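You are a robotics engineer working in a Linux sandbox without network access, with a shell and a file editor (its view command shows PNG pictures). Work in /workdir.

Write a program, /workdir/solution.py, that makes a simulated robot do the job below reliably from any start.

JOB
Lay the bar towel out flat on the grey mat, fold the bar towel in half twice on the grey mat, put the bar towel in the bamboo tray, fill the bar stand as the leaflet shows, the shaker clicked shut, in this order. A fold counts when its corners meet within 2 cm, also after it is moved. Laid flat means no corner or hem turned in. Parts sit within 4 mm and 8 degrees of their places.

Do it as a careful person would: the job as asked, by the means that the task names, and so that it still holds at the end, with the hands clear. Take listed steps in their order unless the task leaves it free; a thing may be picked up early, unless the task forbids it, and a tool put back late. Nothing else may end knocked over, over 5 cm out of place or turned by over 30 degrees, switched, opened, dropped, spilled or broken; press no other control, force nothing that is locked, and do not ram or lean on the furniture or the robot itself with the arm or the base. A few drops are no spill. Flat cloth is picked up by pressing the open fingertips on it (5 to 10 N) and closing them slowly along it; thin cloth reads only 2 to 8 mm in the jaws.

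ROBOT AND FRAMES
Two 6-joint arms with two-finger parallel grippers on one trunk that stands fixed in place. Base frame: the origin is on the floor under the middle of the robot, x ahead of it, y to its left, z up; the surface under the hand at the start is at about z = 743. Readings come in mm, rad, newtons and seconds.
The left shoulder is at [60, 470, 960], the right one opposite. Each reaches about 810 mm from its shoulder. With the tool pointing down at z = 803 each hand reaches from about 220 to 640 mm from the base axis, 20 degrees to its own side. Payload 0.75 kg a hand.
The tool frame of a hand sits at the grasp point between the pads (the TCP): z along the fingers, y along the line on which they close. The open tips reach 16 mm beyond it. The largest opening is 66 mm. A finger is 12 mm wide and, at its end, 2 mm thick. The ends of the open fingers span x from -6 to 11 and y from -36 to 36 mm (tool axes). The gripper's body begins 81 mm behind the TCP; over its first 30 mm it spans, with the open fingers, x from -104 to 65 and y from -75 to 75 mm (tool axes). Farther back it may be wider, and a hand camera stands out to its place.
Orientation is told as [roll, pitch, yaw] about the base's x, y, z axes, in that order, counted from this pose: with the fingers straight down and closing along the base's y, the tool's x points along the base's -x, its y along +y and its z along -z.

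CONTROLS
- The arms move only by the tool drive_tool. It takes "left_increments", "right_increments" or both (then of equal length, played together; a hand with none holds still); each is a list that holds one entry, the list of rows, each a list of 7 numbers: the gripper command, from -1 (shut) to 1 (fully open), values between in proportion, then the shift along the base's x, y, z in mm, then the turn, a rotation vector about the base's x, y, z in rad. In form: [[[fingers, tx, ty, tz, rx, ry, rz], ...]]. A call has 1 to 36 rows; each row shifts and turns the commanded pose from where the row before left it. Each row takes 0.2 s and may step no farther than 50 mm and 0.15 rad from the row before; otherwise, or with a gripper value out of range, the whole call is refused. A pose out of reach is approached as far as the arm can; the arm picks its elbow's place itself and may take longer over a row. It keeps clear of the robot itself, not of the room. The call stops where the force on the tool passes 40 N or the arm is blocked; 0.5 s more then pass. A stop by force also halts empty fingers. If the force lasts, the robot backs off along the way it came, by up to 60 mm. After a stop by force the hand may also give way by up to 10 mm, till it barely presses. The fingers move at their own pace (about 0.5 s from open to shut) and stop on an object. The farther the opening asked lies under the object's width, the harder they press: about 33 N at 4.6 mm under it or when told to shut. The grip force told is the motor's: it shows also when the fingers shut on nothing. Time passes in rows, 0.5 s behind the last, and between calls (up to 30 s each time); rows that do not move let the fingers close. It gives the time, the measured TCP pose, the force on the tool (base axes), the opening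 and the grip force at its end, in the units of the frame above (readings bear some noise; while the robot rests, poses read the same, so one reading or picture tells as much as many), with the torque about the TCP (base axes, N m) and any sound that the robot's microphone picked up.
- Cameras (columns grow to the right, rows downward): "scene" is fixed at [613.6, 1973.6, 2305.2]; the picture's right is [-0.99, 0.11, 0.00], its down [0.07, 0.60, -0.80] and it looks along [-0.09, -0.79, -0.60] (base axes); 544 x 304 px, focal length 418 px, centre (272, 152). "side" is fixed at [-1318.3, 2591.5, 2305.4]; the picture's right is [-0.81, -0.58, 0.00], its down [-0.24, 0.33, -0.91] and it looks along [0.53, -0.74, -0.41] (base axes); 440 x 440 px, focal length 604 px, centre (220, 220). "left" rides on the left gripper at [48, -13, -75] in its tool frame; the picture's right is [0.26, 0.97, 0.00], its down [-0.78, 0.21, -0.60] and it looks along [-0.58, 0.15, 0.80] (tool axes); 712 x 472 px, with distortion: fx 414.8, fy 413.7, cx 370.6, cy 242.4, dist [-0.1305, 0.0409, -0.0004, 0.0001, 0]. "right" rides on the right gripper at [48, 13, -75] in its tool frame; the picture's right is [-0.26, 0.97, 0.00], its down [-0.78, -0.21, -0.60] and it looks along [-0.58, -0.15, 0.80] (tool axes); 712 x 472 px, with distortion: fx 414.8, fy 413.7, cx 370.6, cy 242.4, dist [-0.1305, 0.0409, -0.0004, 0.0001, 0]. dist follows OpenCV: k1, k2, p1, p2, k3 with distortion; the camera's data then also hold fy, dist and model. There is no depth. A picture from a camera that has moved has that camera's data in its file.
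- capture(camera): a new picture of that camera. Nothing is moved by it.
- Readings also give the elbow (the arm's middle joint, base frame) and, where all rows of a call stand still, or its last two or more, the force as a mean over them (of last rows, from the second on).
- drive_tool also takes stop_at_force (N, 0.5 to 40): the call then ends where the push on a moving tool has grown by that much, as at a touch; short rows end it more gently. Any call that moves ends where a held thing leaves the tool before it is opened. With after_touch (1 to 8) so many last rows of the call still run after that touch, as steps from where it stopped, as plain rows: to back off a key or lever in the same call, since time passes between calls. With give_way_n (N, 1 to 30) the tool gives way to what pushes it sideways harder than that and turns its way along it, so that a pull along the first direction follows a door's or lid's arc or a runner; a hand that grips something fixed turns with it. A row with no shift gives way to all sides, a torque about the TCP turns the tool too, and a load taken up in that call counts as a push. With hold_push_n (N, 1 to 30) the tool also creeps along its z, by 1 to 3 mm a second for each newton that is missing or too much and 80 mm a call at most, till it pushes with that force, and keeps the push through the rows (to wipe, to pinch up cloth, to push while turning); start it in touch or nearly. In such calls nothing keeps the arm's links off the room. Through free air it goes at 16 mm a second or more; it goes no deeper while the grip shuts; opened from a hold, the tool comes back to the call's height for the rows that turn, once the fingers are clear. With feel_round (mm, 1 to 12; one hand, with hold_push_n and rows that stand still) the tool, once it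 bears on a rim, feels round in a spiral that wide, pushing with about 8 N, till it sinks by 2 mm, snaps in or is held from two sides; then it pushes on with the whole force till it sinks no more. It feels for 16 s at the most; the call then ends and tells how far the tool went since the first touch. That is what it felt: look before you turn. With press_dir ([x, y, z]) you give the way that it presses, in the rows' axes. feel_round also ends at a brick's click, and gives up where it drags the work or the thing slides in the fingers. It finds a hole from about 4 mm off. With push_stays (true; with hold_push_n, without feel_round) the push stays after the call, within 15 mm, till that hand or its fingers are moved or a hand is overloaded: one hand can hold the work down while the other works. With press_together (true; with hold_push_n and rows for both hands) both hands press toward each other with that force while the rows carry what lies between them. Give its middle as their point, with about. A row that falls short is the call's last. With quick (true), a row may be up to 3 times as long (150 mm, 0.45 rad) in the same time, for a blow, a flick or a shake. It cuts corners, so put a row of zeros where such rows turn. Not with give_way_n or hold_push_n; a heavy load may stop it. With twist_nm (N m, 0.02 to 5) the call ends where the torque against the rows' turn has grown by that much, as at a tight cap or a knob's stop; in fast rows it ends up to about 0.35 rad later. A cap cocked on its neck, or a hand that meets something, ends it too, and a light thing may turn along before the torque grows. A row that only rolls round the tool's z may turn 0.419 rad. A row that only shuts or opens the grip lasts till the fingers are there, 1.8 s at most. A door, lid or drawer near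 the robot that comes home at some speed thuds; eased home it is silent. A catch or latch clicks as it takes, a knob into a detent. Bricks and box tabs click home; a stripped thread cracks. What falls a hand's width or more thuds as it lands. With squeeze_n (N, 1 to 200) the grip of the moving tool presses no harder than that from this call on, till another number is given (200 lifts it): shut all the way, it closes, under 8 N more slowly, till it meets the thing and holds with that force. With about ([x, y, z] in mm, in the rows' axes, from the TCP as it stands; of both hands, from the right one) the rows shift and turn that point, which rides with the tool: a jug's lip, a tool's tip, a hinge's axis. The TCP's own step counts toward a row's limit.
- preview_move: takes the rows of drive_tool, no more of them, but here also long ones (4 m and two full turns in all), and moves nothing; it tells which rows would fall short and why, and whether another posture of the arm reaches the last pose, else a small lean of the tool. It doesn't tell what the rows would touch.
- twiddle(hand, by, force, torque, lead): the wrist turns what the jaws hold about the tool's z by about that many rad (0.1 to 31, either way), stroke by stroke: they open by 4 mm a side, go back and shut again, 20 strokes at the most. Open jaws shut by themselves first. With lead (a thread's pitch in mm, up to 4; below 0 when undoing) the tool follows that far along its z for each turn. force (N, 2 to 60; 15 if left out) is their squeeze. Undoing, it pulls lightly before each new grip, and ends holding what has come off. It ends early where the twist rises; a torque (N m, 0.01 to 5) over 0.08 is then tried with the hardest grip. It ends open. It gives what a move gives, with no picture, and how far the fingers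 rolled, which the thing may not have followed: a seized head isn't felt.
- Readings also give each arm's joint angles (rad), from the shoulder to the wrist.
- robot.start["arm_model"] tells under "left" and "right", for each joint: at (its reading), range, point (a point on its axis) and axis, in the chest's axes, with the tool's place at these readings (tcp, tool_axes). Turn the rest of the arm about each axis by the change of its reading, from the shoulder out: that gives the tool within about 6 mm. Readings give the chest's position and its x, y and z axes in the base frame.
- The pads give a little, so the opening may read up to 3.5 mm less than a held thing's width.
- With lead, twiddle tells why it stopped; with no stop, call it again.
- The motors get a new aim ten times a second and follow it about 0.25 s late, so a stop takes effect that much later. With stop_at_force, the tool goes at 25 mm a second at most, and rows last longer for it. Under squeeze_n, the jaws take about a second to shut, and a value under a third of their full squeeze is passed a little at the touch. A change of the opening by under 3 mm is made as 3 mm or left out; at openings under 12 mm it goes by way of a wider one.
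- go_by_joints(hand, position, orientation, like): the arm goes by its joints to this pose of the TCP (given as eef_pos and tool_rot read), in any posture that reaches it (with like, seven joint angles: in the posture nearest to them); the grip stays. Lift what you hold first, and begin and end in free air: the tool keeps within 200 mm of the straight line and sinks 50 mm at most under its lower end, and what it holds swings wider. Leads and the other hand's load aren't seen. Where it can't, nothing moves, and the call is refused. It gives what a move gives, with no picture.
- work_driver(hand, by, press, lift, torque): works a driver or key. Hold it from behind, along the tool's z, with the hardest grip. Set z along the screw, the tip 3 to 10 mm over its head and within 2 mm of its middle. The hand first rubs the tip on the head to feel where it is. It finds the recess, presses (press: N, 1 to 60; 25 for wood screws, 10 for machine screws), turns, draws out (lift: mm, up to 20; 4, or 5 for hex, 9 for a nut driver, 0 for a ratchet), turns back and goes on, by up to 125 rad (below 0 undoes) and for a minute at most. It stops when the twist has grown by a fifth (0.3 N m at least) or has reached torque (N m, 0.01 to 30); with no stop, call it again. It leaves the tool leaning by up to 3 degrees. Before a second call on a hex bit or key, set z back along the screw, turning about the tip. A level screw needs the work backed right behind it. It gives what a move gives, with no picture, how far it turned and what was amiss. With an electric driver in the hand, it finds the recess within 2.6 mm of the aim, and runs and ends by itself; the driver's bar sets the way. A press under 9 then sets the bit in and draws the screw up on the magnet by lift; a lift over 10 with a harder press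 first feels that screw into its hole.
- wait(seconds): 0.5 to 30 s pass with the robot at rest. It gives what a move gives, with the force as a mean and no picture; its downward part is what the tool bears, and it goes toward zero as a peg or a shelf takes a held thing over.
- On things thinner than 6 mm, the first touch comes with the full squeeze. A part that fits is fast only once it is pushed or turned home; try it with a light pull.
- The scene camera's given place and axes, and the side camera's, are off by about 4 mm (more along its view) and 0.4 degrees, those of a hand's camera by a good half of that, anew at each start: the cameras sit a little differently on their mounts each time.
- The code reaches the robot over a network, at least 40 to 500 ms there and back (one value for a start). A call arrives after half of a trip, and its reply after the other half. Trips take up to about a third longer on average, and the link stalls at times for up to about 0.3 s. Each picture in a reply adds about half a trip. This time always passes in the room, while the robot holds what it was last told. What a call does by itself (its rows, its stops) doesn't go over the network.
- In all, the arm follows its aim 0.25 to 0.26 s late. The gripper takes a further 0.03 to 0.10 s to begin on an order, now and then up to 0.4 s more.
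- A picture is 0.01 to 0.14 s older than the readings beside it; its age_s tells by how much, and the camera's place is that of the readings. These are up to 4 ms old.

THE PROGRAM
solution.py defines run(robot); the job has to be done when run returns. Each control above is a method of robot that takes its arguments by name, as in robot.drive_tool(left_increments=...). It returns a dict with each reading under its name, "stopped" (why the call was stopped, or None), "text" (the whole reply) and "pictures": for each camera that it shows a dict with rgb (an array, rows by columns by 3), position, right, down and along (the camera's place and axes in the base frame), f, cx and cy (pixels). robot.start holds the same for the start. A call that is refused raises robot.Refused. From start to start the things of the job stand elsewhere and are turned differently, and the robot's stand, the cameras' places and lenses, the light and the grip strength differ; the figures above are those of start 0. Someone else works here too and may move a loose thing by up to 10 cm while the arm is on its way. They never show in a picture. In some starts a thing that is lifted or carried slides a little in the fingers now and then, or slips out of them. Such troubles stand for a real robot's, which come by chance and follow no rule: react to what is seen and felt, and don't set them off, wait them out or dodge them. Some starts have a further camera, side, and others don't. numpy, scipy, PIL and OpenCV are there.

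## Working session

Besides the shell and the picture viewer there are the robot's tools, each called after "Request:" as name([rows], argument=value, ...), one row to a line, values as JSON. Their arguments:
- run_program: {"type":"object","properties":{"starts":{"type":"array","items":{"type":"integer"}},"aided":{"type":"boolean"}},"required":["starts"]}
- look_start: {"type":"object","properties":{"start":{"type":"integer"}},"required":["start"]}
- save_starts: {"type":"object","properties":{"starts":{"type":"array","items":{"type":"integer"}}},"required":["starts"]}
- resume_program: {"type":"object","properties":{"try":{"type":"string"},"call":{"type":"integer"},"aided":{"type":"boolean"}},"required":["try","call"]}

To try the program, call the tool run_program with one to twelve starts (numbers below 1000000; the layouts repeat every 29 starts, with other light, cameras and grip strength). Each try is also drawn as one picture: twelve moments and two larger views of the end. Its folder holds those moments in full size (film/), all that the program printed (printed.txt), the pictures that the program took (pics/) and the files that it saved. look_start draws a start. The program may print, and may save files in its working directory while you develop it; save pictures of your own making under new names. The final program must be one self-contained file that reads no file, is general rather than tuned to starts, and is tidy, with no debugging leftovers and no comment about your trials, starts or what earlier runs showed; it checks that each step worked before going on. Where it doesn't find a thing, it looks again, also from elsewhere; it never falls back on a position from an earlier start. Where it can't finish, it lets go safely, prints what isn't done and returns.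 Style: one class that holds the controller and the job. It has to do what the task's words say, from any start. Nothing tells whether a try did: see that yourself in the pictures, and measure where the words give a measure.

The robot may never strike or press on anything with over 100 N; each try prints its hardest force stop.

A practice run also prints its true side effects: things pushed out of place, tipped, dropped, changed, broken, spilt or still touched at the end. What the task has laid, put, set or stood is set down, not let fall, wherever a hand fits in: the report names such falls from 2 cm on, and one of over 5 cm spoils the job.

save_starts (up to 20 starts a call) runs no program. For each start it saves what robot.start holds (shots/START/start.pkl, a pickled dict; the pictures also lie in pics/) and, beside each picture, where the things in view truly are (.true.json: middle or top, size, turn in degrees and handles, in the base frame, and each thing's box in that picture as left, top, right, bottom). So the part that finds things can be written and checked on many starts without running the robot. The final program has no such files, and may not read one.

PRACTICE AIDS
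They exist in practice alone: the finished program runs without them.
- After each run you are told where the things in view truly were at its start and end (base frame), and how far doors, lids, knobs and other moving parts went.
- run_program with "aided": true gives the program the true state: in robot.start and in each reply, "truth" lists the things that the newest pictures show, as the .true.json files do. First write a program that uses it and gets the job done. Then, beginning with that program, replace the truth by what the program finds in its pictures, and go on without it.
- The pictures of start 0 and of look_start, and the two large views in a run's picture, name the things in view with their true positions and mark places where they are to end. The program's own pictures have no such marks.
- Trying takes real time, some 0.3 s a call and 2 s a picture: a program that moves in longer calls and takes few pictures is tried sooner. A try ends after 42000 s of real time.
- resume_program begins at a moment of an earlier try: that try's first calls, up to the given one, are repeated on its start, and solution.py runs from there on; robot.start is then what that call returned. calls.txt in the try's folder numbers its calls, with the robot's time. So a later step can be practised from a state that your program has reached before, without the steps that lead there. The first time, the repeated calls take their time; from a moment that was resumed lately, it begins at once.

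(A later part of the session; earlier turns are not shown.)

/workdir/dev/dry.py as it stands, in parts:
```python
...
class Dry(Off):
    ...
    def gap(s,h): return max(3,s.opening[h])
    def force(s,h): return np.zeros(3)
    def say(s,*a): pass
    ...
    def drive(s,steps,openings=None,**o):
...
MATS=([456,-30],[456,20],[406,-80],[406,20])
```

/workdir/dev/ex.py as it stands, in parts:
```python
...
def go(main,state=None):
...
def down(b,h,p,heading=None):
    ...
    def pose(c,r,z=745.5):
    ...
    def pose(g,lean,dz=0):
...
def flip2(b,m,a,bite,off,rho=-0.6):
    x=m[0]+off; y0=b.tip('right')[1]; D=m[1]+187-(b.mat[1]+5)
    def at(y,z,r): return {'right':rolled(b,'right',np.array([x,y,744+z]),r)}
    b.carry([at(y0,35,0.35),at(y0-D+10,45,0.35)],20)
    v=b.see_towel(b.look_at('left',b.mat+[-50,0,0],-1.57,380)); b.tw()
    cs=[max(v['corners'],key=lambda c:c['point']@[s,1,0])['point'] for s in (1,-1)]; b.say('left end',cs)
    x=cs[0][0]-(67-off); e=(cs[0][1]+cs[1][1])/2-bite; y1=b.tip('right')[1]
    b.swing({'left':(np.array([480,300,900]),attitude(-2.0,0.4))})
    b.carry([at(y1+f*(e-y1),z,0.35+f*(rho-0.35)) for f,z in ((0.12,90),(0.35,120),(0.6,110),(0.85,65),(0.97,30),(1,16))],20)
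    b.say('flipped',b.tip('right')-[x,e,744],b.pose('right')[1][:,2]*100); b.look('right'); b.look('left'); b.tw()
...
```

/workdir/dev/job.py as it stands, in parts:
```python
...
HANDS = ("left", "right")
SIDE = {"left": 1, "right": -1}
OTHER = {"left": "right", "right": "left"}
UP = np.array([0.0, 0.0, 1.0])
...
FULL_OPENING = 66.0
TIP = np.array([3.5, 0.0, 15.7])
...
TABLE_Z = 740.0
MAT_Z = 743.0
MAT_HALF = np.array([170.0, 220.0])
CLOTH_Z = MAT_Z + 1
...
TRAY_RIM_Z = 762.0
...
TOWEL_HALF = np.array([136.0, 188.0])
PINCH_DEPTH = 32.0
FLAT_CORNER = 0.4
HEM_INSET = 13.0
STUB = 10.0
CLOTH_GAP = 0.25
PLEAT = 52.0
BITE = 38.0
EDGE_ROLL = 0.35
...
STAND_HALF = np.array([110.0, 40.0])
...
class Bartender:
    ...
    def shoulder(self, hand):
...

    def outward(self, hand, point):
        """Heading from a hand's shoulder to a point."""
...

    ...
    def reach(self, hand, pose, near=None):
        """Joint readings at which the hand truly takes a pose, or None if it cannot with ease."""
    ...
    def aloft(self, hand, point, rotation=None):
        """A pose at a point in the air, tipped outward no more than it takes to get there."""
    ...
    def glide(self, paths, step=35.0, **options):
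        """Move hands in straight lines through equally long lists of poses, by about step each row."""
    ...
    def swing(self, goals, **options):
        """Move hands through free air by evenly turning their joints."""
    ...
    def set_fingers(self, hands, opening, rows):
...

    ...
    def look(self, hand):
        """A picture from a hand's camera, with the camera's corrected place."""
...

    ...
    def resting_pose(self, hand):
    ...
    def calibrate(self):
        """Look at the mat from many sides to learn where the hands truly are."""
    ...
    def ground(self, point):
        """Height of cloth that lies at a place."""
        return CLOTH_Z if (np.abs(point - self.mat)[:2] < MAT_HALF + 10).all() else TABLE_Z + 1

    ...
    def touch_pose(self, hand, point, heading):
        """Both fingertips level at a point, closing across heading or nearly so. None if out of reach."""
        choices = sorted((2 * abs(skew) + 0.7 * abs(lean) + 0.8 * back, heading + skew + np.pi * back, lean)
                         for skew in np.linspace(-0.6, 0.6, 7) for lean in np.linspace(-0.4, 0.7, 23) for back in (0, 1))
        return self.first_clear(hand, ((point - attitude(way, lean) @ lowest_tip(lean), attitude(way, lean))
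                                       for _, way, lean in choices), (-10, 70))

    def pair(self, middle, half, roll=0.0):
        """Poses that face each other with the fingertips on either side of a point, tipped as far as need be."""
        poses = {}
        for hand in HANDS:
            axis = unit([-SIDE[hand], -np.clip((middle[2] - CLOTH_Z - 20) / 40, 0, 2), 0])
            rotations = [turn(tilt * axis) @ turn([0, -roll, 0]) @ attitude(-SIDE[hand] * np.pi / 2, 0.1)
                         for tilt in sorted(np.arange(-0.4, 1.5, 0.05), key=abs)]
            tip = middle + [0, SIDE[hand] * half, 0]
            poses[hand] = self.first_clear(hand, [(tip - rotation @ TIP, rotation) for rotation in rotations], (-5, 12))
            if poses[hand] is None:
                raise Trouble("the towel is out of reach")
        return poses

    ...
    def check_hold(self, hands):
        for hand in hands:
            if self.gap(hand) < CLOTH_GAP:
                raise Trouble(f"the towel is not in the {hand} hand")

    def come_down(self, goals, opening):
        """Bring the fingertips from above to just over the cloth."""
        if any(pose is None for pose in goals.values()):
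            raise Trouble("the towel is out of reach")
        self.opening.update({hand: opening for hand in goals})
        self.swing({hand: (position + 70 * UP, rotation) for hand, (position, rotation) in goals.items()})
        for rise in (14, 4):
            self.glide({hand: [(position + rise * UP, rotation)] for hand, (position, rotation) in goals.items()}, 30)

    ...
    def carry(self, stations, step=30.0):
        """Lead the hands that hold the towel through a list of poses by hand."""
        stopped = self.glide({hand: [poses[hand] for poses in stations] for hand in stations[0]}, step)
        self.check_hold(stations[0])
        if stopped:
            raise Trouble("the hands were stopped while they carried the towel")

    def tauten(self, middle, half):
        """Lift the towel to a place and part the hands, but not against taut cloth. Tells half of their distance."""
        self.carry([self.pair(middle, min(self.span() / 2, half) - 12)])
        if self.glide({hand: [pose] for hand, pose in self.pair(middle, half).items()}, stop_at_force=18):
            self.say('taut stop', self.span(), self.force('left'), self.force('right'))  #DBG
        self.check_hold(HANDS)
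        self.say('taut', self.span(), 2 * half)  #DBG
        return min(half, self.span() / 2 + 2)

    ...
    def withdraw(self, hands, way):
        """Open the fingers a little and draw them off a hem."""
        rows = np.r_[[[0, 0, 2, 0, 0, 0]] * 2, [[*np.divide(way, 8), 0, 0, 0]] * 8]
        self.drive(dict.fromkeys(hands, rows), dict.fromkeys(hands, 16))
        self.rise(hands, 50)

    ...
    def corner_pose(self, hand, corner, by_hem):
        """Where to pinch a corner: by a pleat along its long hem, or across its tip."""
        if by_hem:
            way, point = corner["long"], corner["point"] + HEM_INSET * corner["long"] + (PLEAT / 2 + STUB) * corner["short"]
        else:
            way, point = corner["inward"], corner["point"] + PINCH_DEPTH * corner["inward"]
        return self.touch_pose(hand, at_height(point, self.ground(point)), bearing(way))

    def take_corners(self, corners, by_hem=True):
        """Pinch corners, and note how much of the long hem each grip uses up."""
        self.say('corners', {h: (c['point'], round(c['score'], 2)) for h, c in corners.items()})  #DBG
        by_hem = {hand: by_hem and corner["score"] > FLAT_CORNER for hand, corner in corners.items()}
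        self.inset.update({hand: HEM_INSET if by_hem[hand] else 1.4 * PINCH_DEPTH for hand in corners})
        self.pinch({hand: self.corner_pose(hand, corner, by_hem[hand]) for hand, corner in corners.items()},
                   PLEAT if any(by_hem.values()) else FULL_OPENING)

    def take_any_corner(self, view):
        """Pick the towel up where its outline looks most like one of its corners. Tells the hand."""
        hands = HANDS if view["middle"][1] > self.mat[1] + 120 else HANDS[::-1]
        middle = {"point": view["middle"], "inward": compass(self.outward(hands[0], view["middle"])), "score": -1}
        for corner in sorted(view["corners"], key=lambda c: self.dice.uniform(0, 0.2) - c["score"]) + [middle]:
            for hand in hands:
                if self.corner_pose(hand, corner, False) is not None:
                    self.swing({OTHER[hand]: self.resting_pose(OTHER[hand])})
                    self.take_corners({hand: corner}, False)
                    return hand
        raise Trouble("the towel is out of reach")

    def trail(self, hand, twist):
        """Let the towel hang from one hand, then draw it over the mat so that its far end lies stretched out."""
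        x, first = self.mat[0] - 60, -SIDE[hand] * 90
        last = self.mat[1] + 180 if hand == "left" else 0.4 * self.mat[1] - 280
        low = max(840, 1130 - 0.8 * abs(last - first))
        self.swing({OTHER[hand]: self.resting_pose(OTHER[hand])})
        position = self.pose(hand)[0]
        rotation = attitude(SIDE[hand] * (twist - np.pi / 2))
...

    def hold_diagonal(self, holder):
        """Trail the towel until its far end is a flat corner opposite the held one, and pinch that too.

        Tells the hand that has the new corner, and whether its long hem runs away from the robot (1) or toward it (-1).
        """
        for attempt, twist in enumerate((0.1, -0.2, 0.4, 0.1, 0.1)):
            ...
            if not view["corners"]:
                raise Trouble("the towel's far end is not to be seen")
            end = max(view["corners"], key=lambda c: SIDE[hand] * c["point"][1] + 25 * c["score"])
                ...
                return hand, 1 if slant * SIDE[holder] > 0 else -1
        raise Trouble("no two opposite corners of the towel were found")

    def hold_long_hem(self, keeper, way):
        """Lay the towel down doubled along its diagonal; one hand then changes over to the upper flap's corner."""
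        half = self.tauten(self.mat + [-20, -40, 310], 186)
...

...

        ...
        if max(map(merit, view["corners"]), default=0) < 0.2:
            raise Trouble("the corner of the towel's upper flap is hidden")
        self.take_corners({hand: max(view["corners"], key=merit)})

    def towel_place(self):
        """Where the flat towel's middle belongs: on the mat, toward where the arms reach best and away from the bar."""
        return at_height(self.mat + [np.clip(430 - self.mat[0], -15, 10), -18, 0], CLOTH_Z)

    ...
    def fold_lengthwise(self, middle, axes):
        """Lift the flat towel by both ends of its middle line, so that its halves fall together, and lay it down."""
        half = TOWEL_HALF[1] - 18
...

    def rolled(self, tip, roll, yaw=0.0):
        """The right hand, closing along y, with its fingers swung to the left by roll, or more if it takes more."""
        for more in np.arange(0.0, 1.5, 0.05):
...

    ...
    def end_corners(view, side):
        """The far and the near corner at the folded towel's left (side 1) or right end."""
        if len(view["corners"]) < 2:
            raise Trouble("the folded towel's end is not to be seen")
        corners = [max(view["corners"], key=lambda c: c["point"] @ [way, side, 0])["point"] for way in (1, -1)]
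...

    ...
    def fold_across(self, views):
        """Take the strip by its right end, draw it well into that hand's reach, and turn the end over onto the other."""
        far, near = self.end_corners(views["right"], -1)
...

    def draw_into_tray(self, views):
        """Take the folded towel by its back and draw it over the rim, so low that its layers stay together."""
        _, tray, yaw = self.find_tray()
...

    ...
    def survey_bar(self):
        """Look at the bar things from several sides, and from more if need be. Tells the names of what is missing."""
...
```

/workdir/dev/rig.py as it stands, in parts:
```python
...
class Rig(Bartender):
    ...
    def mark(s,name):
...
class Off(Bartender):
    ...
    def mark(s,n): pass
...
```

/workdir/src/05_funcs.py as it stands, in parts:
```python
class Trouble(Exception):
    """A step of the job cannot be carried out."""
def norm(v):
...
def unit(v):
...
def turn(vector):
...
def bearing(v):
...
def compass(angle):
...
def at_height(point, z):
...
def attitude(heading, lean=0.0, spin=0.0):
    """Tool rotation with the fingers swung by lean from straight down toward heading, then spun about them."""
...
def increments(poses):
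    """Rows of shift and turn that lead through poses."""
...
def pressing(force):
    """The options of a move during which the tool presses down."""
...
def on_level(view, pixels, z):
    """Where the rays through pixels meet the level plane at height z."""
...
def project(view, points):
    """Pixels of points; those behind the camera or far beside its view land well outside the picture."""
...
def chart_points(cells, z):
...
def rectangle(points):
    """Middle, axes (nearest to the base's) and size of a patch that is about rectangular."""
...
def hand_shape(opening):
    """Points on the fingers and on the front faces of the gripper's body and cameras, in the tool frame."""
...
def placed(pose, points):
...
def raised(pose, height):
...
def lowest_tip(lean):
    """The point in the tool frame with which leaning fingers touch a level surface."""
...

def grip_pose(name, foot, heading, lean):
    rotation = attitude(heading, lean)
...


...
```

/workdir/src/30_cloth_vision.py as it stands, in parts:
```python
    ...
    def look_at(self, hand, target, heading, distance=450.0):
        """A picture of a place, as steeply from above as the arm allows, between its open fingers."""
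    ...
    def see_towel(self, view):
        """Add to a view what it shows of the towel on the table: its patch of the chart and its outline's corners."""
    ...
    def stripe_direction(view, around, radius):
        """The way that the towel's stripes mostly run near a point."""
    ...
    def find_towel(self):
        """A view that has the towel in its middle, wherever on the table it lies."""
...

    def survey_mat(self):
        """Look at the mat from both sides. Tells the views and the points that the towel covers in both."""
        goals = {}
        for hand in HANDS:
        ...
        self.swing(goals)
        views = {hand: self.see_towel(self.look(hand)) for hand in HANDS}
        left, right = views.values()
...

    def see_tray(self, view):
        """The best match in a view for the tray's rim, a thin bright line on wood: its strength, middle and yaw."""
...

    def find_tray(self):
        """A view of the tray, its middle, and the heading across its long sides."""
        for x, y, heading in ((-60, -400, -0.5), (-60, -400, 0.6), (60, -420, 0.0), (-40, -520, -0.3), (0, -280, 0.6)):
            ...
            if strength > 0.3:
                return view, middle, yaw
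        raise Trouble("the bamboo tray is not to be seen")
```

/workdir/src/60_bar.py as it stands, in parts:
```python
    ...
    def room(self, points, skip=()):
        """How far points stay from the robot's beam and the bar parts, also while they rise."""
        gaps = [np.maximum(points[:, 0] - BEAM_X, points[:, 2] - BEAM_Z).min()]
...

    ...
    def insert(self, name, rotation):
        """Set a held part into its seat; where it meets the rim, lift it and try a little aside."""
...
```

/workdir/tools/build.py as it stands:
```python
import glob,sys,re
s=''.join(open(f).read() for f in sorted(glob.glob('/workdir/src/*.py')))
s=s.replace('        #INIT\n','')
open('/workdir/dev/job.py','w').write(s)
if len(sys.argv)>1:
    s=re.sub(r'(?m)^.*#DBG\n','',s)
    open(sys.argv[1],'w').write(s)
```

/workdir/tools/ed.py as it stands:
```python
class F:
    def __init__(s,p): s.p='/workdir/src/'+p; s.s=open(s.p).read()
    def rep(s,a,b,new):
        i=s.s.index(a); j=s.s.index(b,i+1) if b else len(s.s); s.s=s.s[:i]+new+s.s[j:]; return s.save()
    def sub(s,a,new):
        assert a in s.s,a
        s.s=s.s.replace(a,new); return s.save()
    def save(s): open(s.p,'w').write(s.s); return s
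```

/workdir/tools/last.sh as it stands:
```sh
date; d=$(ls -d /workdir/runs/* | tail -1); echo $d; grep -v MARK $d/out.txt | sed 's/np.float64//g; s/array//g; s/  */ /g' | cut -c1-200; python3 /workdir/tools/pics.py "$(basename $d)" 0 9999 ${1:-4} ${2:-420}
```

View /workdir/view/a.jpg

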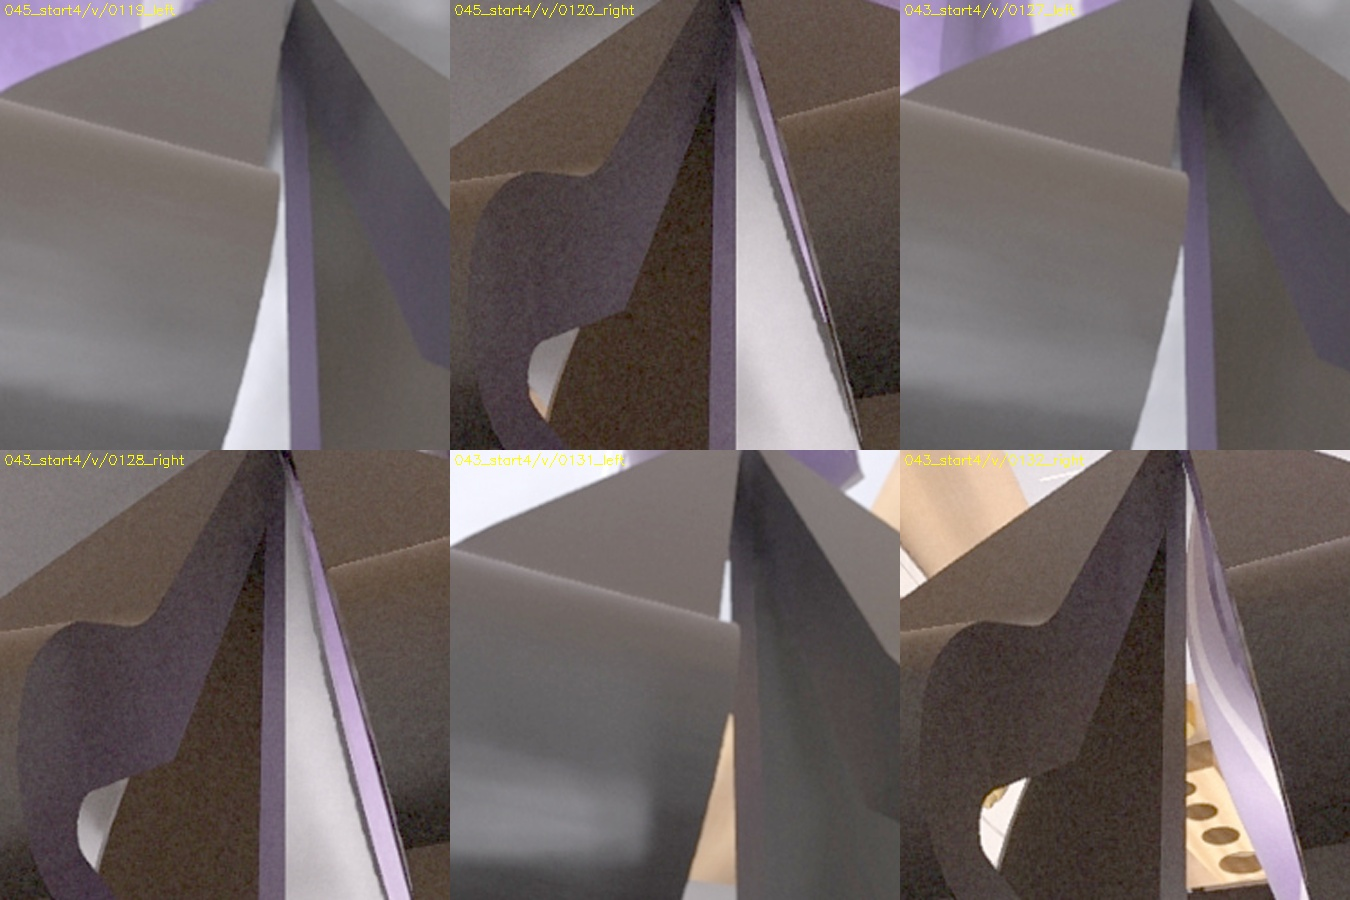

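```bash
cd /workdir && cat > src/40_towel.py <<'E'

    # ------------------------------------------------------------------ handling cloth

    def ground(self, point):
        """Height of cloth that lies at a place."""
        return CLOTH_Z if (np.abs(point - self.mat)[:2] < MAT_HALF + 10).all() else TABLE_Z + 1

    def first_clear(self, hand, choices, rises):
        """The first of several lists of poses that is in reach, also some way up and down, and has room."""
        best, most, shape = None, -np.inf, hand_shape(FULL_OPENING)
        for poses in choices:
            if all(self.reach(hand, raised(pose, rise)) is not None for pose in poses for rise in rises):
                room = min(self.room(placed(pose, shape)) for pose in poses)
                if room > 12:
                    return poses
                if room > most + 1:
                    best, most = poses, room
        if most < 0:
            raise Trouble(f"the {hand} hand cannot get at the towel")
        return best

    def touch_pose(self, hand, point, heading):
        """Both fingertips level at a point, closing across heading or nearly so."""
        choices = sorted((2 * abs(skew) + 0.7 * abs(lean) + 0.8 * back, heading + skew + np.pi * back, lean)
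                         for skew in np.linspace(-0.6, 0.6, 7) for lean in np.linspace(-0.5, 0.7, 25) for back in (0, 1))
        return self.first_clear(hand, ([(point - attitude(way, lean) @ lowest_tip(lean), attitude(way, lean))]
                                       for _, way, lean in choices), (-10, 70))[0]

    def pair(self, middle, half, roll=0.0):
        """Poses that face each other with the fingertips on either side of a point, tipped as far as need be."""
        poses = {}
        for hand in HANDS:
            axis = unit([-SIDE[hand], -np.clip((middle[2] - CLOTH_Z - 20) / 40, 0, 2), 0])
            rotations = [turn(tilt * axis) @ turn([0, -roll, 0]) @ attitude(-SIDE[hand] * np.pi / 2, 0.1)
                         for tilt in sorted(np.arange(-0.4, 1.5, 0.05), key=abs)]
            tip = middle + [0, SIDE[hand] * half, 0]
            poses[hand] = self.first_clear(hand, [[(tip - rotation @ TIP, rotation)] for rotation in rotations], (-5, 12))[0]
        return poses

    def span(self):
        return norm(self.tip("left") - self.tip("right"))

    def check_hold(self, hands):
        for hand in hands:
            if self.gap(hand) < CLOTH_GAP:
                raise Trouble(f"the towel is not in the {hand} hand")

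    def come_down(self, goals, opening):
        """Bring the fingertips from above to just over the cloth."""
        self.opening.update({hand: opening for hand in goals})
        self.swing({hand: raised(pose, 70) for hand, pose in goals.items()})
        for rise in (14, 4):
            self.glide({hand: [raised(pose, rise)] for hand, pose in goals.items()}, 30)

    def rise(self, hands, height):
        count = int(height / 20) + 1
        self.drive(dict.fromkeys(hands, np.tile([0, 0, height / count, 0, 0, 0], (count, 1))))

    def close_on_cloth(self, steps, openings):
        """Press the fingertips down, close them slowly along the cloth and lift it a little."""
        if self.drive(steps, dict.fromkeys(steps, openings), **pressing(6.5)):
            self.set_fingers(steps, 0, 3)
        self.rise(steps, 30)
        self.say('pinch', {h: self.gap(h) for h in steps})  #DBG
        self.check_hold(steps)

    def pinch(self, goals, opening=PLEAT):
        """Gather a pleat of the uppermost layer."""
        self.come_down(goals, opening)
        ramp = np.r_[[opening] * 4, np.arange(opening - 10, 2, -10), 0, 0]
        self.close_on_cloth(dict.fromkeys(goals, np.zeros((len(ramp), 6))), ramp)

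    def take_edges(self, edges, thickness, bite):
        """Take all layers at an edge (a point and the way in): one finger holds them down, the other scrapes them up."""
        ramp = np.r_[[bite + 11] * 6, np.arange(bite + 4, 5, -7), 0, 0]
        paths = {}
        for hand, (edge, inward) in edges.items():
            along = np.cross(inward, UP)
            heading = bearing(along * (along @ (edge - self.shoulder(hand))))
            paths[hand] = self.first_clear(hand, (
                [edge_pose(edge + bite * inward, inward, attitude(heading, lean), thickness, opening) for opening in ramp]
                for lean in sorted(np.linspace(-0.4, 0.7, 23), key=abs)), (-10, 70))
        self.come_down({hand: poses[0] for hand, poses in paths.items()}, ramp[0])
        self.close_on_cloth({hand: increments(poses) for hand, poses in paths.items()}, ramp[1:])

    def carry(self, stations, step=30.0):
        """Lead the hands that hold the towel through a list of poses by hand."""
        stopped = self.glide({hand: [poses[hand] for poses in stations] for hand in stations[0]}, step)
        self.check_hold(stations[0])
        if stopped:
            raise Trouble("the hands were stopped while they carried the towel")

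    def tauten(self, middle, half):
        """Lift the towel to a place and part the hands, but not against taut cloth. Tells half of their distance."""
        self.carry([self.pair(middle, min(self.span() / 2, half) - 12)])
        stopped = self.glide({hand: [pose] for hand, pose in self.pair(middle, half).items()}, stop_at_force=18)
        self.check_hold(HANDS)
        self.say('taut', self.span(), 2 * half, bool(stopped), self.force('left'), self.force('right'))  #DBG
        return min(half, self.span() / 2 + (0 if stopped else 4))

    def let_go(self, hands):
        self.set_fingers(hands, FULL_OPENING, 3)
        self.rise(hands, 60)

    def withdraw(self, hands, way):
        """Open the fingers a little and draw them off a hem."""
        rows = np.r_[[[0, 0, 2, 0, 0, 0]] * 2, [[*np.divide(way, 8), 0, 0, 0]] * 8]
        self.drive(dict.fromkeys(hands, rows), dict.fromkeys(hands, 16))
        self.rise(hands, 50)

    def give_up_hold(self):
        """Lower the towel onto the mat if a hand still has it, let go, and bring both hands to rest."""
        holding = [hand for hand in HANDS if self.opening[hand] == 0 and self.gap(hand) >= CLOTH_GAP]
        for hand in sorted(HANDS, key=lambda hand: hand in holding):
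            if hand in holding and self.tip(hand)[2] > CLOTH_Z + 30:
                poses = self.pair(self.towel_place() + 15 * UP, 125 if len(holding) == 2 else 60)
                self.swing({each: raised(poses[each], max(self.tip(hand)[2] - CLOTH_Z, 100) / 3) for each in holding})
                self.glide({each: [poses[each]] for each in holding})
            self.let_go([hand])
            self.swing({hand: self.resting_pose(hand)})

    # ------------------------------------------------------------------ spreading the towel

    def corner_pose(self, hand, corner, by_hem):
        """Where to pinch a corner: by a pleat along its long hem, or across its tip."""
        if by_hem:
            way, point = corner["long"], corner["point"] + HEM_INSET * corner["long"] + (PLEAT / 2 + STUB) * corner["short"]
        else:
            way, point = corner["inward"], corner["point"] + PINCH_DEPTH * corner["inward"]
        return self.touch_pose(hand, at_height(point, self.ground(point)), bearing(way))

    def take_corners(self, corners, by_hem=True):
        """Pinch corners, and note how much of the long hem each grip uses up."""
        self.say('corners', {h: (c['point'] - self.mat, round(c['score'], 2)) for h, c in corners.items()})  #DBG
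        by_hem = {hand: by_hem and corner["score"] > FLAT_CORNER for hand, corner in corners.items()}
        self.inset.update({hand: HEM_INSET if by_hem[hand] else 1.4 * PINCH_DEPTH for hand in corners})
        self.pinch({hand: self.corner_pose(hand, corner, by_hem[hand]) for hand, corner in corners.items()},
                   PLEAT if any(by_hem.values()) else FULL_OPENING)

    def take_any_corner(self, view):
        """Pick the towel up where its outline looks most like one of its corners. Tells the hand."""
        hands = HANDS if view["middle"][1] > self.mat[1] + 120 else HANDS[::-1]
        middle = {"point": view["middle"], "inward": compass(self.outward(hands[0], view["middle"])), "score": -1}
        for corner in sorted(view["corners"], key=lambda c: self.dice.uniform(0, 0.2) - c["score"]) + [middle]:
            for hand in hands:
                try:
                    self.corner_pose(hand, corner, False)
                except Trouble:
                    continue
                self.swing({OTHER[hand]: self.resting_pose(OTHER[hand])})
                self.take_corners({hand: corner}, False)
                return hand
        raise Trouble("the towel is out of reach")

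    def trail(self, hand, twist):
        """Let the towel hang from one hand, then draw it over the mat so that its far end lies stretched out."""
        x, first = self.towel_place()[0] - 35, -SIDE[hand] * 90
        last = self.mat[1] + 180 if hand == "left" else 0.4 * self.mat[1] - 280
        low = max(840, 1130 - 0.8 * abs(last - first))
        self.swing({OTHER[hand]: self.resting_pose(OTHER[hand])})
        position = self.pose(hand)[0]
        rotation = attitude(SIDE[hand] * (twist - np.pi / 2))
        self.swing({hand: self.aloft(hand, [min(position[0], 540), position[1], 1130], rotation)})
        self.check_hold([hand])
        self.carry([{hand: self.aloft(hand, [x, first, 1190], rotation)}], 45)
        self.carry([{hand: self.aloft(hand, point, rotation)} for point in np.linspace([x, first, 1150], [x, last, low], 3)])

    def hold_diagonal(self, holder):
        """Trail the towel until its far end is a flat corner opposite the held one, and pinch that too.

        Tells the hand that has the new corner, and whether its long hem runs away from the robot (1) or toward it (-1).
        """
        for attempt, twist in enumerate((0.1, -0.2, 0.4, 0.1, 0.1)):
            self.trail(holder, twist)
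            hand, held = OTHER[holder], self.tip(holder)
            view = self.see_towel(self.look_at(hand, at_height(held + [0, SIDE[hand] * 290, 0], CLOTH_Z), -SIDE[hand] * 1.4))
            if not view["corners"]:
                raise Trouble("the towel's far end is not to be seen")
            end = max(view["corners"], key=lambda c: SIDE[hand] * c["point"][1] + 25 * c["score"])
            along = self.stripe_direction(view, end["point"], 120)
            self.say('end len', norm(end["point"] - held), 'score', end['score'], 'stripes', along); self.tw()  #DBG
            if norm(end["point"] - held) < 1.55 * norm(TOWEL_HALF):
                self.take_corners({hand: end}, False)
                middle = (held + self.tip(hand)) / 2
                self.carry([{holder: self.aloft(holder, at_height(middle + [0, SIDE[holder] * 130, 0], 790)),
                             hand: self.aloft(hand, at_height(middle + [0, SIDE[hand] * 140, 0], 820))}])
                self.let_go([holder])
                holder = hand
            elif end["score"] > FLAT_CORNER or attempt >= 3:
                self.take_corners({hand: end})
                slant = np.cross(end["long"], end["short"])[2] if end["score"] > FLAT_CORNER else along[0] * along[1]
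                return hand, 1 if slant * SIDE[holder] > 0 else -1
        raise Trouble("no two opposite corners of the towel were found")

    def hold_long_hem(self, keeper, way):
        """Lay the towel down doubled along its diagonal; one hand then changes over to the upper flap's corner."""
        place = self.towel_place() - [0, 22, 0]
        half = self.tauten(place + 310 * UP, 186)
        wipes = ((70, 240), (-50, 120), (-130, 110), (-140, 280), (-140, 230), (20, 70), (120, 16))
        self.carry([self.pair(place + [-way * x, 0, z], half) for x, z in wipes])
        hand = OTHER[keeper]
        self.let_go([hand])
        held = at_height(self.tip(keeper), CLOTH_Z)
        view = self.see_towel(self.look_at(hand, held + [way * 150, SIDE[hand] * 270, 0], -SIDE[hand] * 1.3, 400))

        def merit(corner):
            hem = held - corner["point"]
            return corner["score"] + unit(hem) @ corner["long"] - abs(norm(hem) - 2 * TOWEL_HALF[1] + 20) / 100

        self.say('flap', keeper, way, np.array([merit(c) for c in view["corners"]])); self.tw(); self.mark('W')  #DBG
        if max(map(merit, view["corners"]), default=0) < 0.2:
            raise Trouble("the corner of the towel's upper flap is hidden")
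        self.take_corners({hand: max(view["corners"], key=merit)})

    def towel_place(self):
        """Where the flat towel's middle belongs: on the mat, toward where the arms reach best and away from the bar."""
        return at_height(self.mat + [np.clip(430 - self.mat[0], -15, 10), -18, 0], CLOTH_Z)

    def lay_out(self):
        """Let the towel hang from a long hem and draw it onto the mat, toward the robot."""
        left, right = (self.inset[hand] for hand in HANDS)
        place = self.towel_place() + [0, (right - left) / 2, 0]
        half = self.tauten(place + [40, 0, 320], TOWEL_HALF[1] - (left + right) / 2)
        stations = ((170, 305, 0, 0), (160, 268, 0, 0), (50, 165, 1, 0.1), (-45, 80, 3, 0.2), (-105, 30, 4, 0.15), (-131, 6, 4, 0.1))
        self.carry([self.pair(place + [x, 0, z], half + stretch, roll) for x, z, stretch, roll in stations], 22)
        self.say('down', self.span(), self.tip('left') - place, self.tip('right') - place, self.force('left'), self.force('right'))  #DBG
        self.let_go(HANDS)

    def take_far_hem(self, towel):
        """Take the laid towel by its far corners; flat ones by their very edge, which leaves no pleat when let go."""
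        corners = {hand: self.inspect_corner(hand, towel, 1) for hand in HANDS}
        self.say('far', {h: (c['point'] - self.mat, round(c['score'], 2)) for h, c in corners.items()})  #DBG
        if min(corner["score"] for corner in corners.values()) < FLAT_CORNER:
            self.take_corners(corners)
            return
        self.inset = dict.fromkeys(HANDS, HEM_INSET)
        self.take_edges({hand: (corner["point"] + HEM_INSET * corner["long"], corner["short"])
                         for hand, corner in corners.items()}, 2.0, 20.0)

    def spread_towel(self):
        """Lay the towel out flat on the mat. Tells how it lies."""
        self.hold_long_hem(*self.hold_diagonal(self.take_any_corner(self.find_towel())))
        self.lay_out()
        for _ in range(5):
            towel = self.survey_mat()
            self.mark('laid')  #DBG
            if self.lies_as(towel, 2 * TOWEL_HALF, 7):
                return towel
            if towel["size"][1] < 1.6 * TOWEL_HALF[1]:
                break
            self.take_far_hem(towel)
            self.lay_out()
        raise Trouble("the towel does not lie flat")

    # ------------------------------------------------------------------ folding

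    def fold_lengthwise(self, towel):
        """Lift the flat towel by both ends of its middle line, so that its halves fall together, and lay it down."""
        half, along = TOWEL_HALF[1] - 18, towel["axes"][:, 1]
        self.pinch({hand: self.touch_pose(hand, towel["middle"] + SIDE[hand] * half * along, bearing(-SIDE[hand] * along))
                    for hand in HANDS}, PLEAT)
        place = self.towel_place()
        self.carry([self.pair(place + [x, 0, z], half) for x, z in ((0, 170), (60, 135), (-10, 60), (-70, 20), (-100, 6))], 20)
        self.let_go(HANDS)

    def rolled(self, tip, roll, yaw=0.0):
        """The right hand, closing along y, with its fingers swung to the left by roll, or more if it takes more."""
        rotations = (turn(yaw * UP) @ turn([roll + more, 0, 0]) @ attitude(0.0, lean)
                     for more in np.arange(0.0, 1.5, 0.05) for lean in (0.0, 0.1, 0.2))
        return self.first_clear("right", ([(tip - rotation @ TIP, rotation)] for rotation in rotations), (-8, 10))[0]

    @staticmethod
    def end_corners(view, side):
        """The far and the near corner at the folded towel's left (side 1) or right end."""
        if len(view["corners"]) < 2:
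            raise Trouble("the folded towel's end is not to be seen")
        corners = [max(view["corners"], key=lambda c: c["point"] @ [way, side, 0])["point"] for way in (1, -1)]
        return on_level(view, project(view, corners), CLOTH_Z + 4)

    def lead_edge(self, stations, yaw=0.0, step=20.0):
        self.carry([{"right": self.rolled(np.asarray(tip, float), roll, yaw)} for tip, roll in stations], step)

    def fold_across(self, towel):
        """Take the strip by its right end, draw it well into that hand's reach, and turn the end over onto the other."""
        far, near = self.end_corners(towel["views"][1], -1)
        self.take_edges({"right": (far - 56 * unit(far - near), towel["axes"][:, 1])}, 6.5, BITE)
        start = at_height([self.tip("right")[0], self.mat[1] - 10 - 2 * TOWEL_HALF[1] + BITE, 0], CLOTH_Z + 45)
        self.lead_edge([(at_height(self.tip("right"), CLOTH_Z + 40), EDGE_ROLL), (start, EDGE_ROLL)])
        far, near = self.end_corners(self.see_towel(self.look_at("left", self.mat + [-50, -20, 0], -np.pi / 2, 380)), 1)
        self.say('left end', far - self.mat, near - self.mat); self.tw()  #DBG
        end = far - 56 * unit(far - near) - [2, BITE + 4, 0]
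        self.swing({"left": self.resting_pose("left")})
        arc = ((0.12, 90), (0.35, 120), (0.6, 110), (0.85, 65), (0.97, 30), (1, 14))
        self.lead_edge([(at_height(start + part * (end - start), CLOTH_Z + z), EDGE_ROLL - 0.8 * part) for part, z in arc])
        self.say('flipped', self.tip('right') - end, self.pose('right')[1][:, 2] * 100)  #DBG
        self.withdraw(["right"], [0, 60, 0])

    def draw_into_tray(self, towel):
        """Take the folded towel by its back and draw it over the rim, so low that its layers stay together."""
        tray, yaw = self.find_tray()
        inward = compass(yaw - np.pi / 2)
        self.take_edges({"right": (self.end_corners(towel["views"][1], -1).mean(0), towel["axes"][:, 1])}, 14.0, 28.0)
        end = tray + 80 * inward
        tips = (at_height(self.tip("right") - [0, 10, 0], TRAY_RIM_Z + 22), at_height(tray - 90 * inward, TRAY_RIM_Z + 22),
                end - 20 * inward + 23 * UP, end + 6 * UP)
        self.lead_edge([(tip, -0.3) for tip in tips], yaw, 15)
        self.drive({"right": np.tile([0, -3, 1, 0, 0, 0], (4, 1))}, {"right": [12, 20, 28, 36]})
        self.rise(["right"], 60)
E
python3 - <<'E'
import sys; sys.path.insert(0,'/workdir/tools')
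from ed import F
F('05_funcs.py').sub('def grip_pose(','''def edge_pose(point, inward, rotation, thickness, opening):
    """A pose with the inner fingertip at a point on cloth of some thickness, and the outer one down on the mat."""
    roll = min(thickness / max(opening, 14), EDGE_ROLL)
    rolled = turn(roll * np.cross(inward, UP)) @ rotation
    tip = at_height(point, MAT_Z) + max(opening, 10) / 2 * (roll * UP - inward)
    return tip - rolled @ lowest_tip(-rotation[2, 0]), rolled


def grip_pose(''')
f=F('30_cloth_vision.py')
f.rep('    def survey_mat(','        goals = {}','''    def measure_towel(self, views):
        """How the towel lies, from two views from opposite sides: its rectangle, and how far each corner falls short."""
        one, other = views
        covered = (one["towel"] | ~one["seen"]) & (other["towel"] | ~other["seen"]) & (one["towel"] | other["towel"])
        if covered.sum() < 3000:
            raise Trouble("the towel is not where it was laid")
        points = chart_points(np.argwhere(covered), CLOTH_Z)
        middle, axes, size = rectangle(points)
        blunt = size.sum() / 2 - ((points - middle) @ axes @ [[1, 1, -1, -1], [1, -1, 1, -1], [0, 0, 0, 0]]).max(0)
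        self.say('RECT', middle - self.mat, bearing(axes[:, 0]), size, len(points), blunt); self.tw()  #DBG
        return {"views": views, "points": points, "middle": middle, "axes": axes, "size": size, "blunt": blunt}

    @staticmethod
    def lies_as(towel, size, within):
        return (np.abs(towel["size"] - size) < within).all() and towel["blunt"].max() < 11

    def inspect_corner(self, hand, towel, way):
        """Look closely at the laid towel's far (way 1) or near corner on a hand's side."""
        out = towel["axes"] @ [way, SIDE[hand], 0]
        place = towel["points"][(towel["points"] @ out).argmax()] - 10 * out
        corners = self.see_towel(self.look_at(hand, place, -SIDE[hand] * 1.2, 250))["corners"]
        if not corners:
            raise Trouble("the towel's corner is not to be seen")
        return max(corners, key=lambda corner: corner["point"] @ out + 30 * corner["score"])

    def survey_mat(self):
        """Look at the mat from both sides. Tells how the towel lies."""
''')
f.rep('        views = {hand: self.see_towel(self.look(hand))','    def see_tray','''        return self.measure_towel([self.see_towel(self.look(hand)) for hand in HANDS])

''')
f.sub('"""A view of the tray, its middle, and the heading','"""The tray\'s middle, and the heading').sub('return view, middle, yaw','return middle, yaw')
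f.s+='''
    def survey_tray(self, tray):
        return self.measure_towel([self.see_towel(self.look_at("right", tray, heading, 330)) for heading in (-1.5, 1.5)])
'''
f.save()
E
python3 tools/build.py
cat > solution.py <<'E'
import sys; sys.path.insert(0,'/workdir/dev')
from ex import *
def main(b):
    b.calibrate(); b.say(b.survey_bar()); b.mark('cal')
    for k in range(3):
        try: t=b.spread_towel(); break
        except Trouble as e: b.say('Trouble:',e); b.give_up_hold()
    b.mark('flat')
    b.fold_lengthwise(t); t=b.survey_mat(); b.mark('f1')
    b.fold_across(t); t=b.survey_mat(); b.mark('f2')
    b.draw_into_tray(t); tray,yaw=b.find_tray(); b.say(tray-b.mat); t=b.survey_tray(tray)
run=go(main)
E
cat > /tmp/d.py <<'E'
import sys; sys.path.insert(0,'/workdir/dev')
from dry import *
for m in MATS:
    b=Dry(mat=m); b.parts={'jigger':b.mat+[-197,212,-3],'bottle':b.mat+[110,250,-3]}; b.look=lambda h:0
    t=time.time(); P=b.towel_place()
    for h in HANDS:
        for tw in (0.1,-0.2,0.4): b.trail(h,tw)
    for way in (1,-1):
        place = b.towel_place() - [0, 22, 0]
        b.swing(b.pair(place+100*UP,186))
        half = b.tauten(place + 310 * UP, 186)
        wipes = ((70, 240), (-50, 120), (-130, 110), (-140, 280), (-140, 230), (20, 70), (120, 16))
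        b.carry([b.pair(place + [-way * x, 0, z], half) for x, z in wipes])
    for x in (91,136):
        try:
            b.take_edges({h:(P+[x,SIDE[h]*175,0],np.array([-1.,0,0])) for h in HANDS},2,20); print(x,[b.pose(h)[1][:,2]*100 for h in HANDS])
        except Trouble as e: print(x,e)
    b.inset={'left':13,'right':13}
    b.lay_out(); print(m,time.time()-t)
    b.fold_lengthwise({'middle':P,'axes':np.eye(3)})
    b.take_edges({'right':(P+[-40,-188,0],np.array([0.,1,0]))},6.5,38); print(b.pose('right')[1][:,2]*100)
    b.give_up_hold()
E
python3 /tmp/d.py
```

```text
91 [array([ -6.3, -19.9, -97.8]), array([ -6.4,   0. , -99.8])]
136 the left hand cannot get at the towel
[456, -30] 1.0656006336212158
[  0.   13.2 -99.1]
91 [array([ -6.4,  -0. , -99.8]), array([ -6.4,   0. , -99.8])]
136 the left hand cannot get at the towel
[456, 20] 0.945033073425293
[  0.   13.2 -99.1]
91 [array([ -6.2, -24.7, -96.7]), array([ -6.4,   0. , -99.8])]
136 the left hand cannot get at the towel
[406, -80] 1.0201799869537354
[  0.   13.2 -99.1]
91 [array([ -6.4,  -0. , -99.8]), array([ -6.4,   0. , -99.8])]
136 [array([ -6.4, -10. , -99.3]), array([ -6.4,  10. , -99.3])]
[406, 20] 0.8265213966369629
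[  0.   13.2 -99.1]
```

```bash
cd /workdir && python3 - <<'E'
import sys; sys.path.insert(0,'/workdir/tools')
from ed import F
f=F('40_towel.py')
f.rep('    def take_far_hem(','    def spread_towel','''    def take_hem(self, towel):
        """Take the laid towel by a long hem: by its very edge if that lies flat, as such a grip leaves no pleat."""
        hems = []
        for way in (1, -1):
            hems.append({hand: self.inspect_corner(hand, towel, way) for hand in HANDS})
            self.say('hem', way, {h: (c['point'] - self.mat, round(c['score'], 2)) for h, c in hems[-1].items()})  #DBG
            if min(corner["score"] for corner in hems[-1].values()) > FLAT_CORNER:
                try:
                    self.take_edges({hand: (corner["point"] + HEM_INSET * corner["long"], corner["short"])
                                     for hand, corner in hems[-1].items()}, 2.0, 20.0)
                    self.inset = dict.fromkeys(HANDS, HEM_INSET)
                    return
                except Trouble:
                    self.let_go(HANDS)
        self.take_corners(max(hems, key=lambda hem: sum(corner["score"] for corner in hem.values())))

''')
f.sub('self.take_far_hem','self.take_hem')
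F('60_bar.py').sub('''.min()]
''','''.min()]
        if self.stand is not None:
            local = (points - self.stand[:3]) @ turn(self.stand[3] * UP)
            gaps.append(np.c_[np.abs(local[:, :2]) - STAND_HALF, local[:, 2]].max(1).min())
''').sub("robot's beam and the bar parts","robot's beam, the stand and the bar parts")
E
python3 tools/build.py; grep -n "def room" -A14 dev/job.py; python3 /tmp/d.py | tail -3
```

```text
1410:    def room(self, points, skip=()):
1411-        """How far points stay from the robot's beam, the stand and the bar parts, also while they rise."""
1412-        gaps = [np.maximum(points[:, 0] - BEAM_X, points[:, 2] - BEAM_Z).min()]
1413-        if self.stand is not None:
1414-            local = (points - self.stand[:3]) @ turn(self.stand[3] * UP)
1415-            gaps.append(np.c_[np.abs(local[:, :2]) - STAND_HALF, local[:, 2]].max(1).min())
1416-        for name, foot in self.parts.items():
1417-            if name not in skip:
1418-                local = points - foot
1419-                gaps.append((np.c_[local[:, 2], norm(local[:, :2])][:, None] - PROFILES[name]).max(2).min())
1420-        return min(gaps)
1421-
1422-    def seat(self, name):
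1423-        """Where a part's foot belongs."""
1424-        if name in SITS_ON:Traceback (most recent call last):
  File "/tmp/d.py", line 10, in <module>
    b.swing(b.pair(place+100*UP,186))
            ~~~~~~^^^^^^^^^^^^^^^^^^
  File "/workdir/dev/job.py", line 917, in pair
    poses[hand] = self.first_clear(hand, [[(tip - rotation @ TIP, rotation)] for rotation in rotations], (-5, 12))[0]
                  ~~~~~~~~~~~~~~~~^^^^^^^^^^^^^^^^^^^^^^^^^^^^^^^^^^^^^^^^^^^^^^^^^^^^^^^^^^^^^^^^^^^^^^^^^^^^^^^^
  File "/workdir/dev/job.py", line 893, in first_clear
    room = min(self.room(placed(pose, shape)) for pose in poses)
  File "/workdir/dev/job.py", line 893, in <genexpr>
    room = min(self.room(placed(pose, shape)) for pose in poses)
               ~~~~~~~~~^^^^^^^^^^^^^^^^^^^^^
  File "/workdir/dev/job.py", line 1413, in room
    if self.stand is not None:
       ^^^^^^^^^^
AttributeError: 'Dry' object has no attribute 'stand'. Did you mean: 'span'?
```

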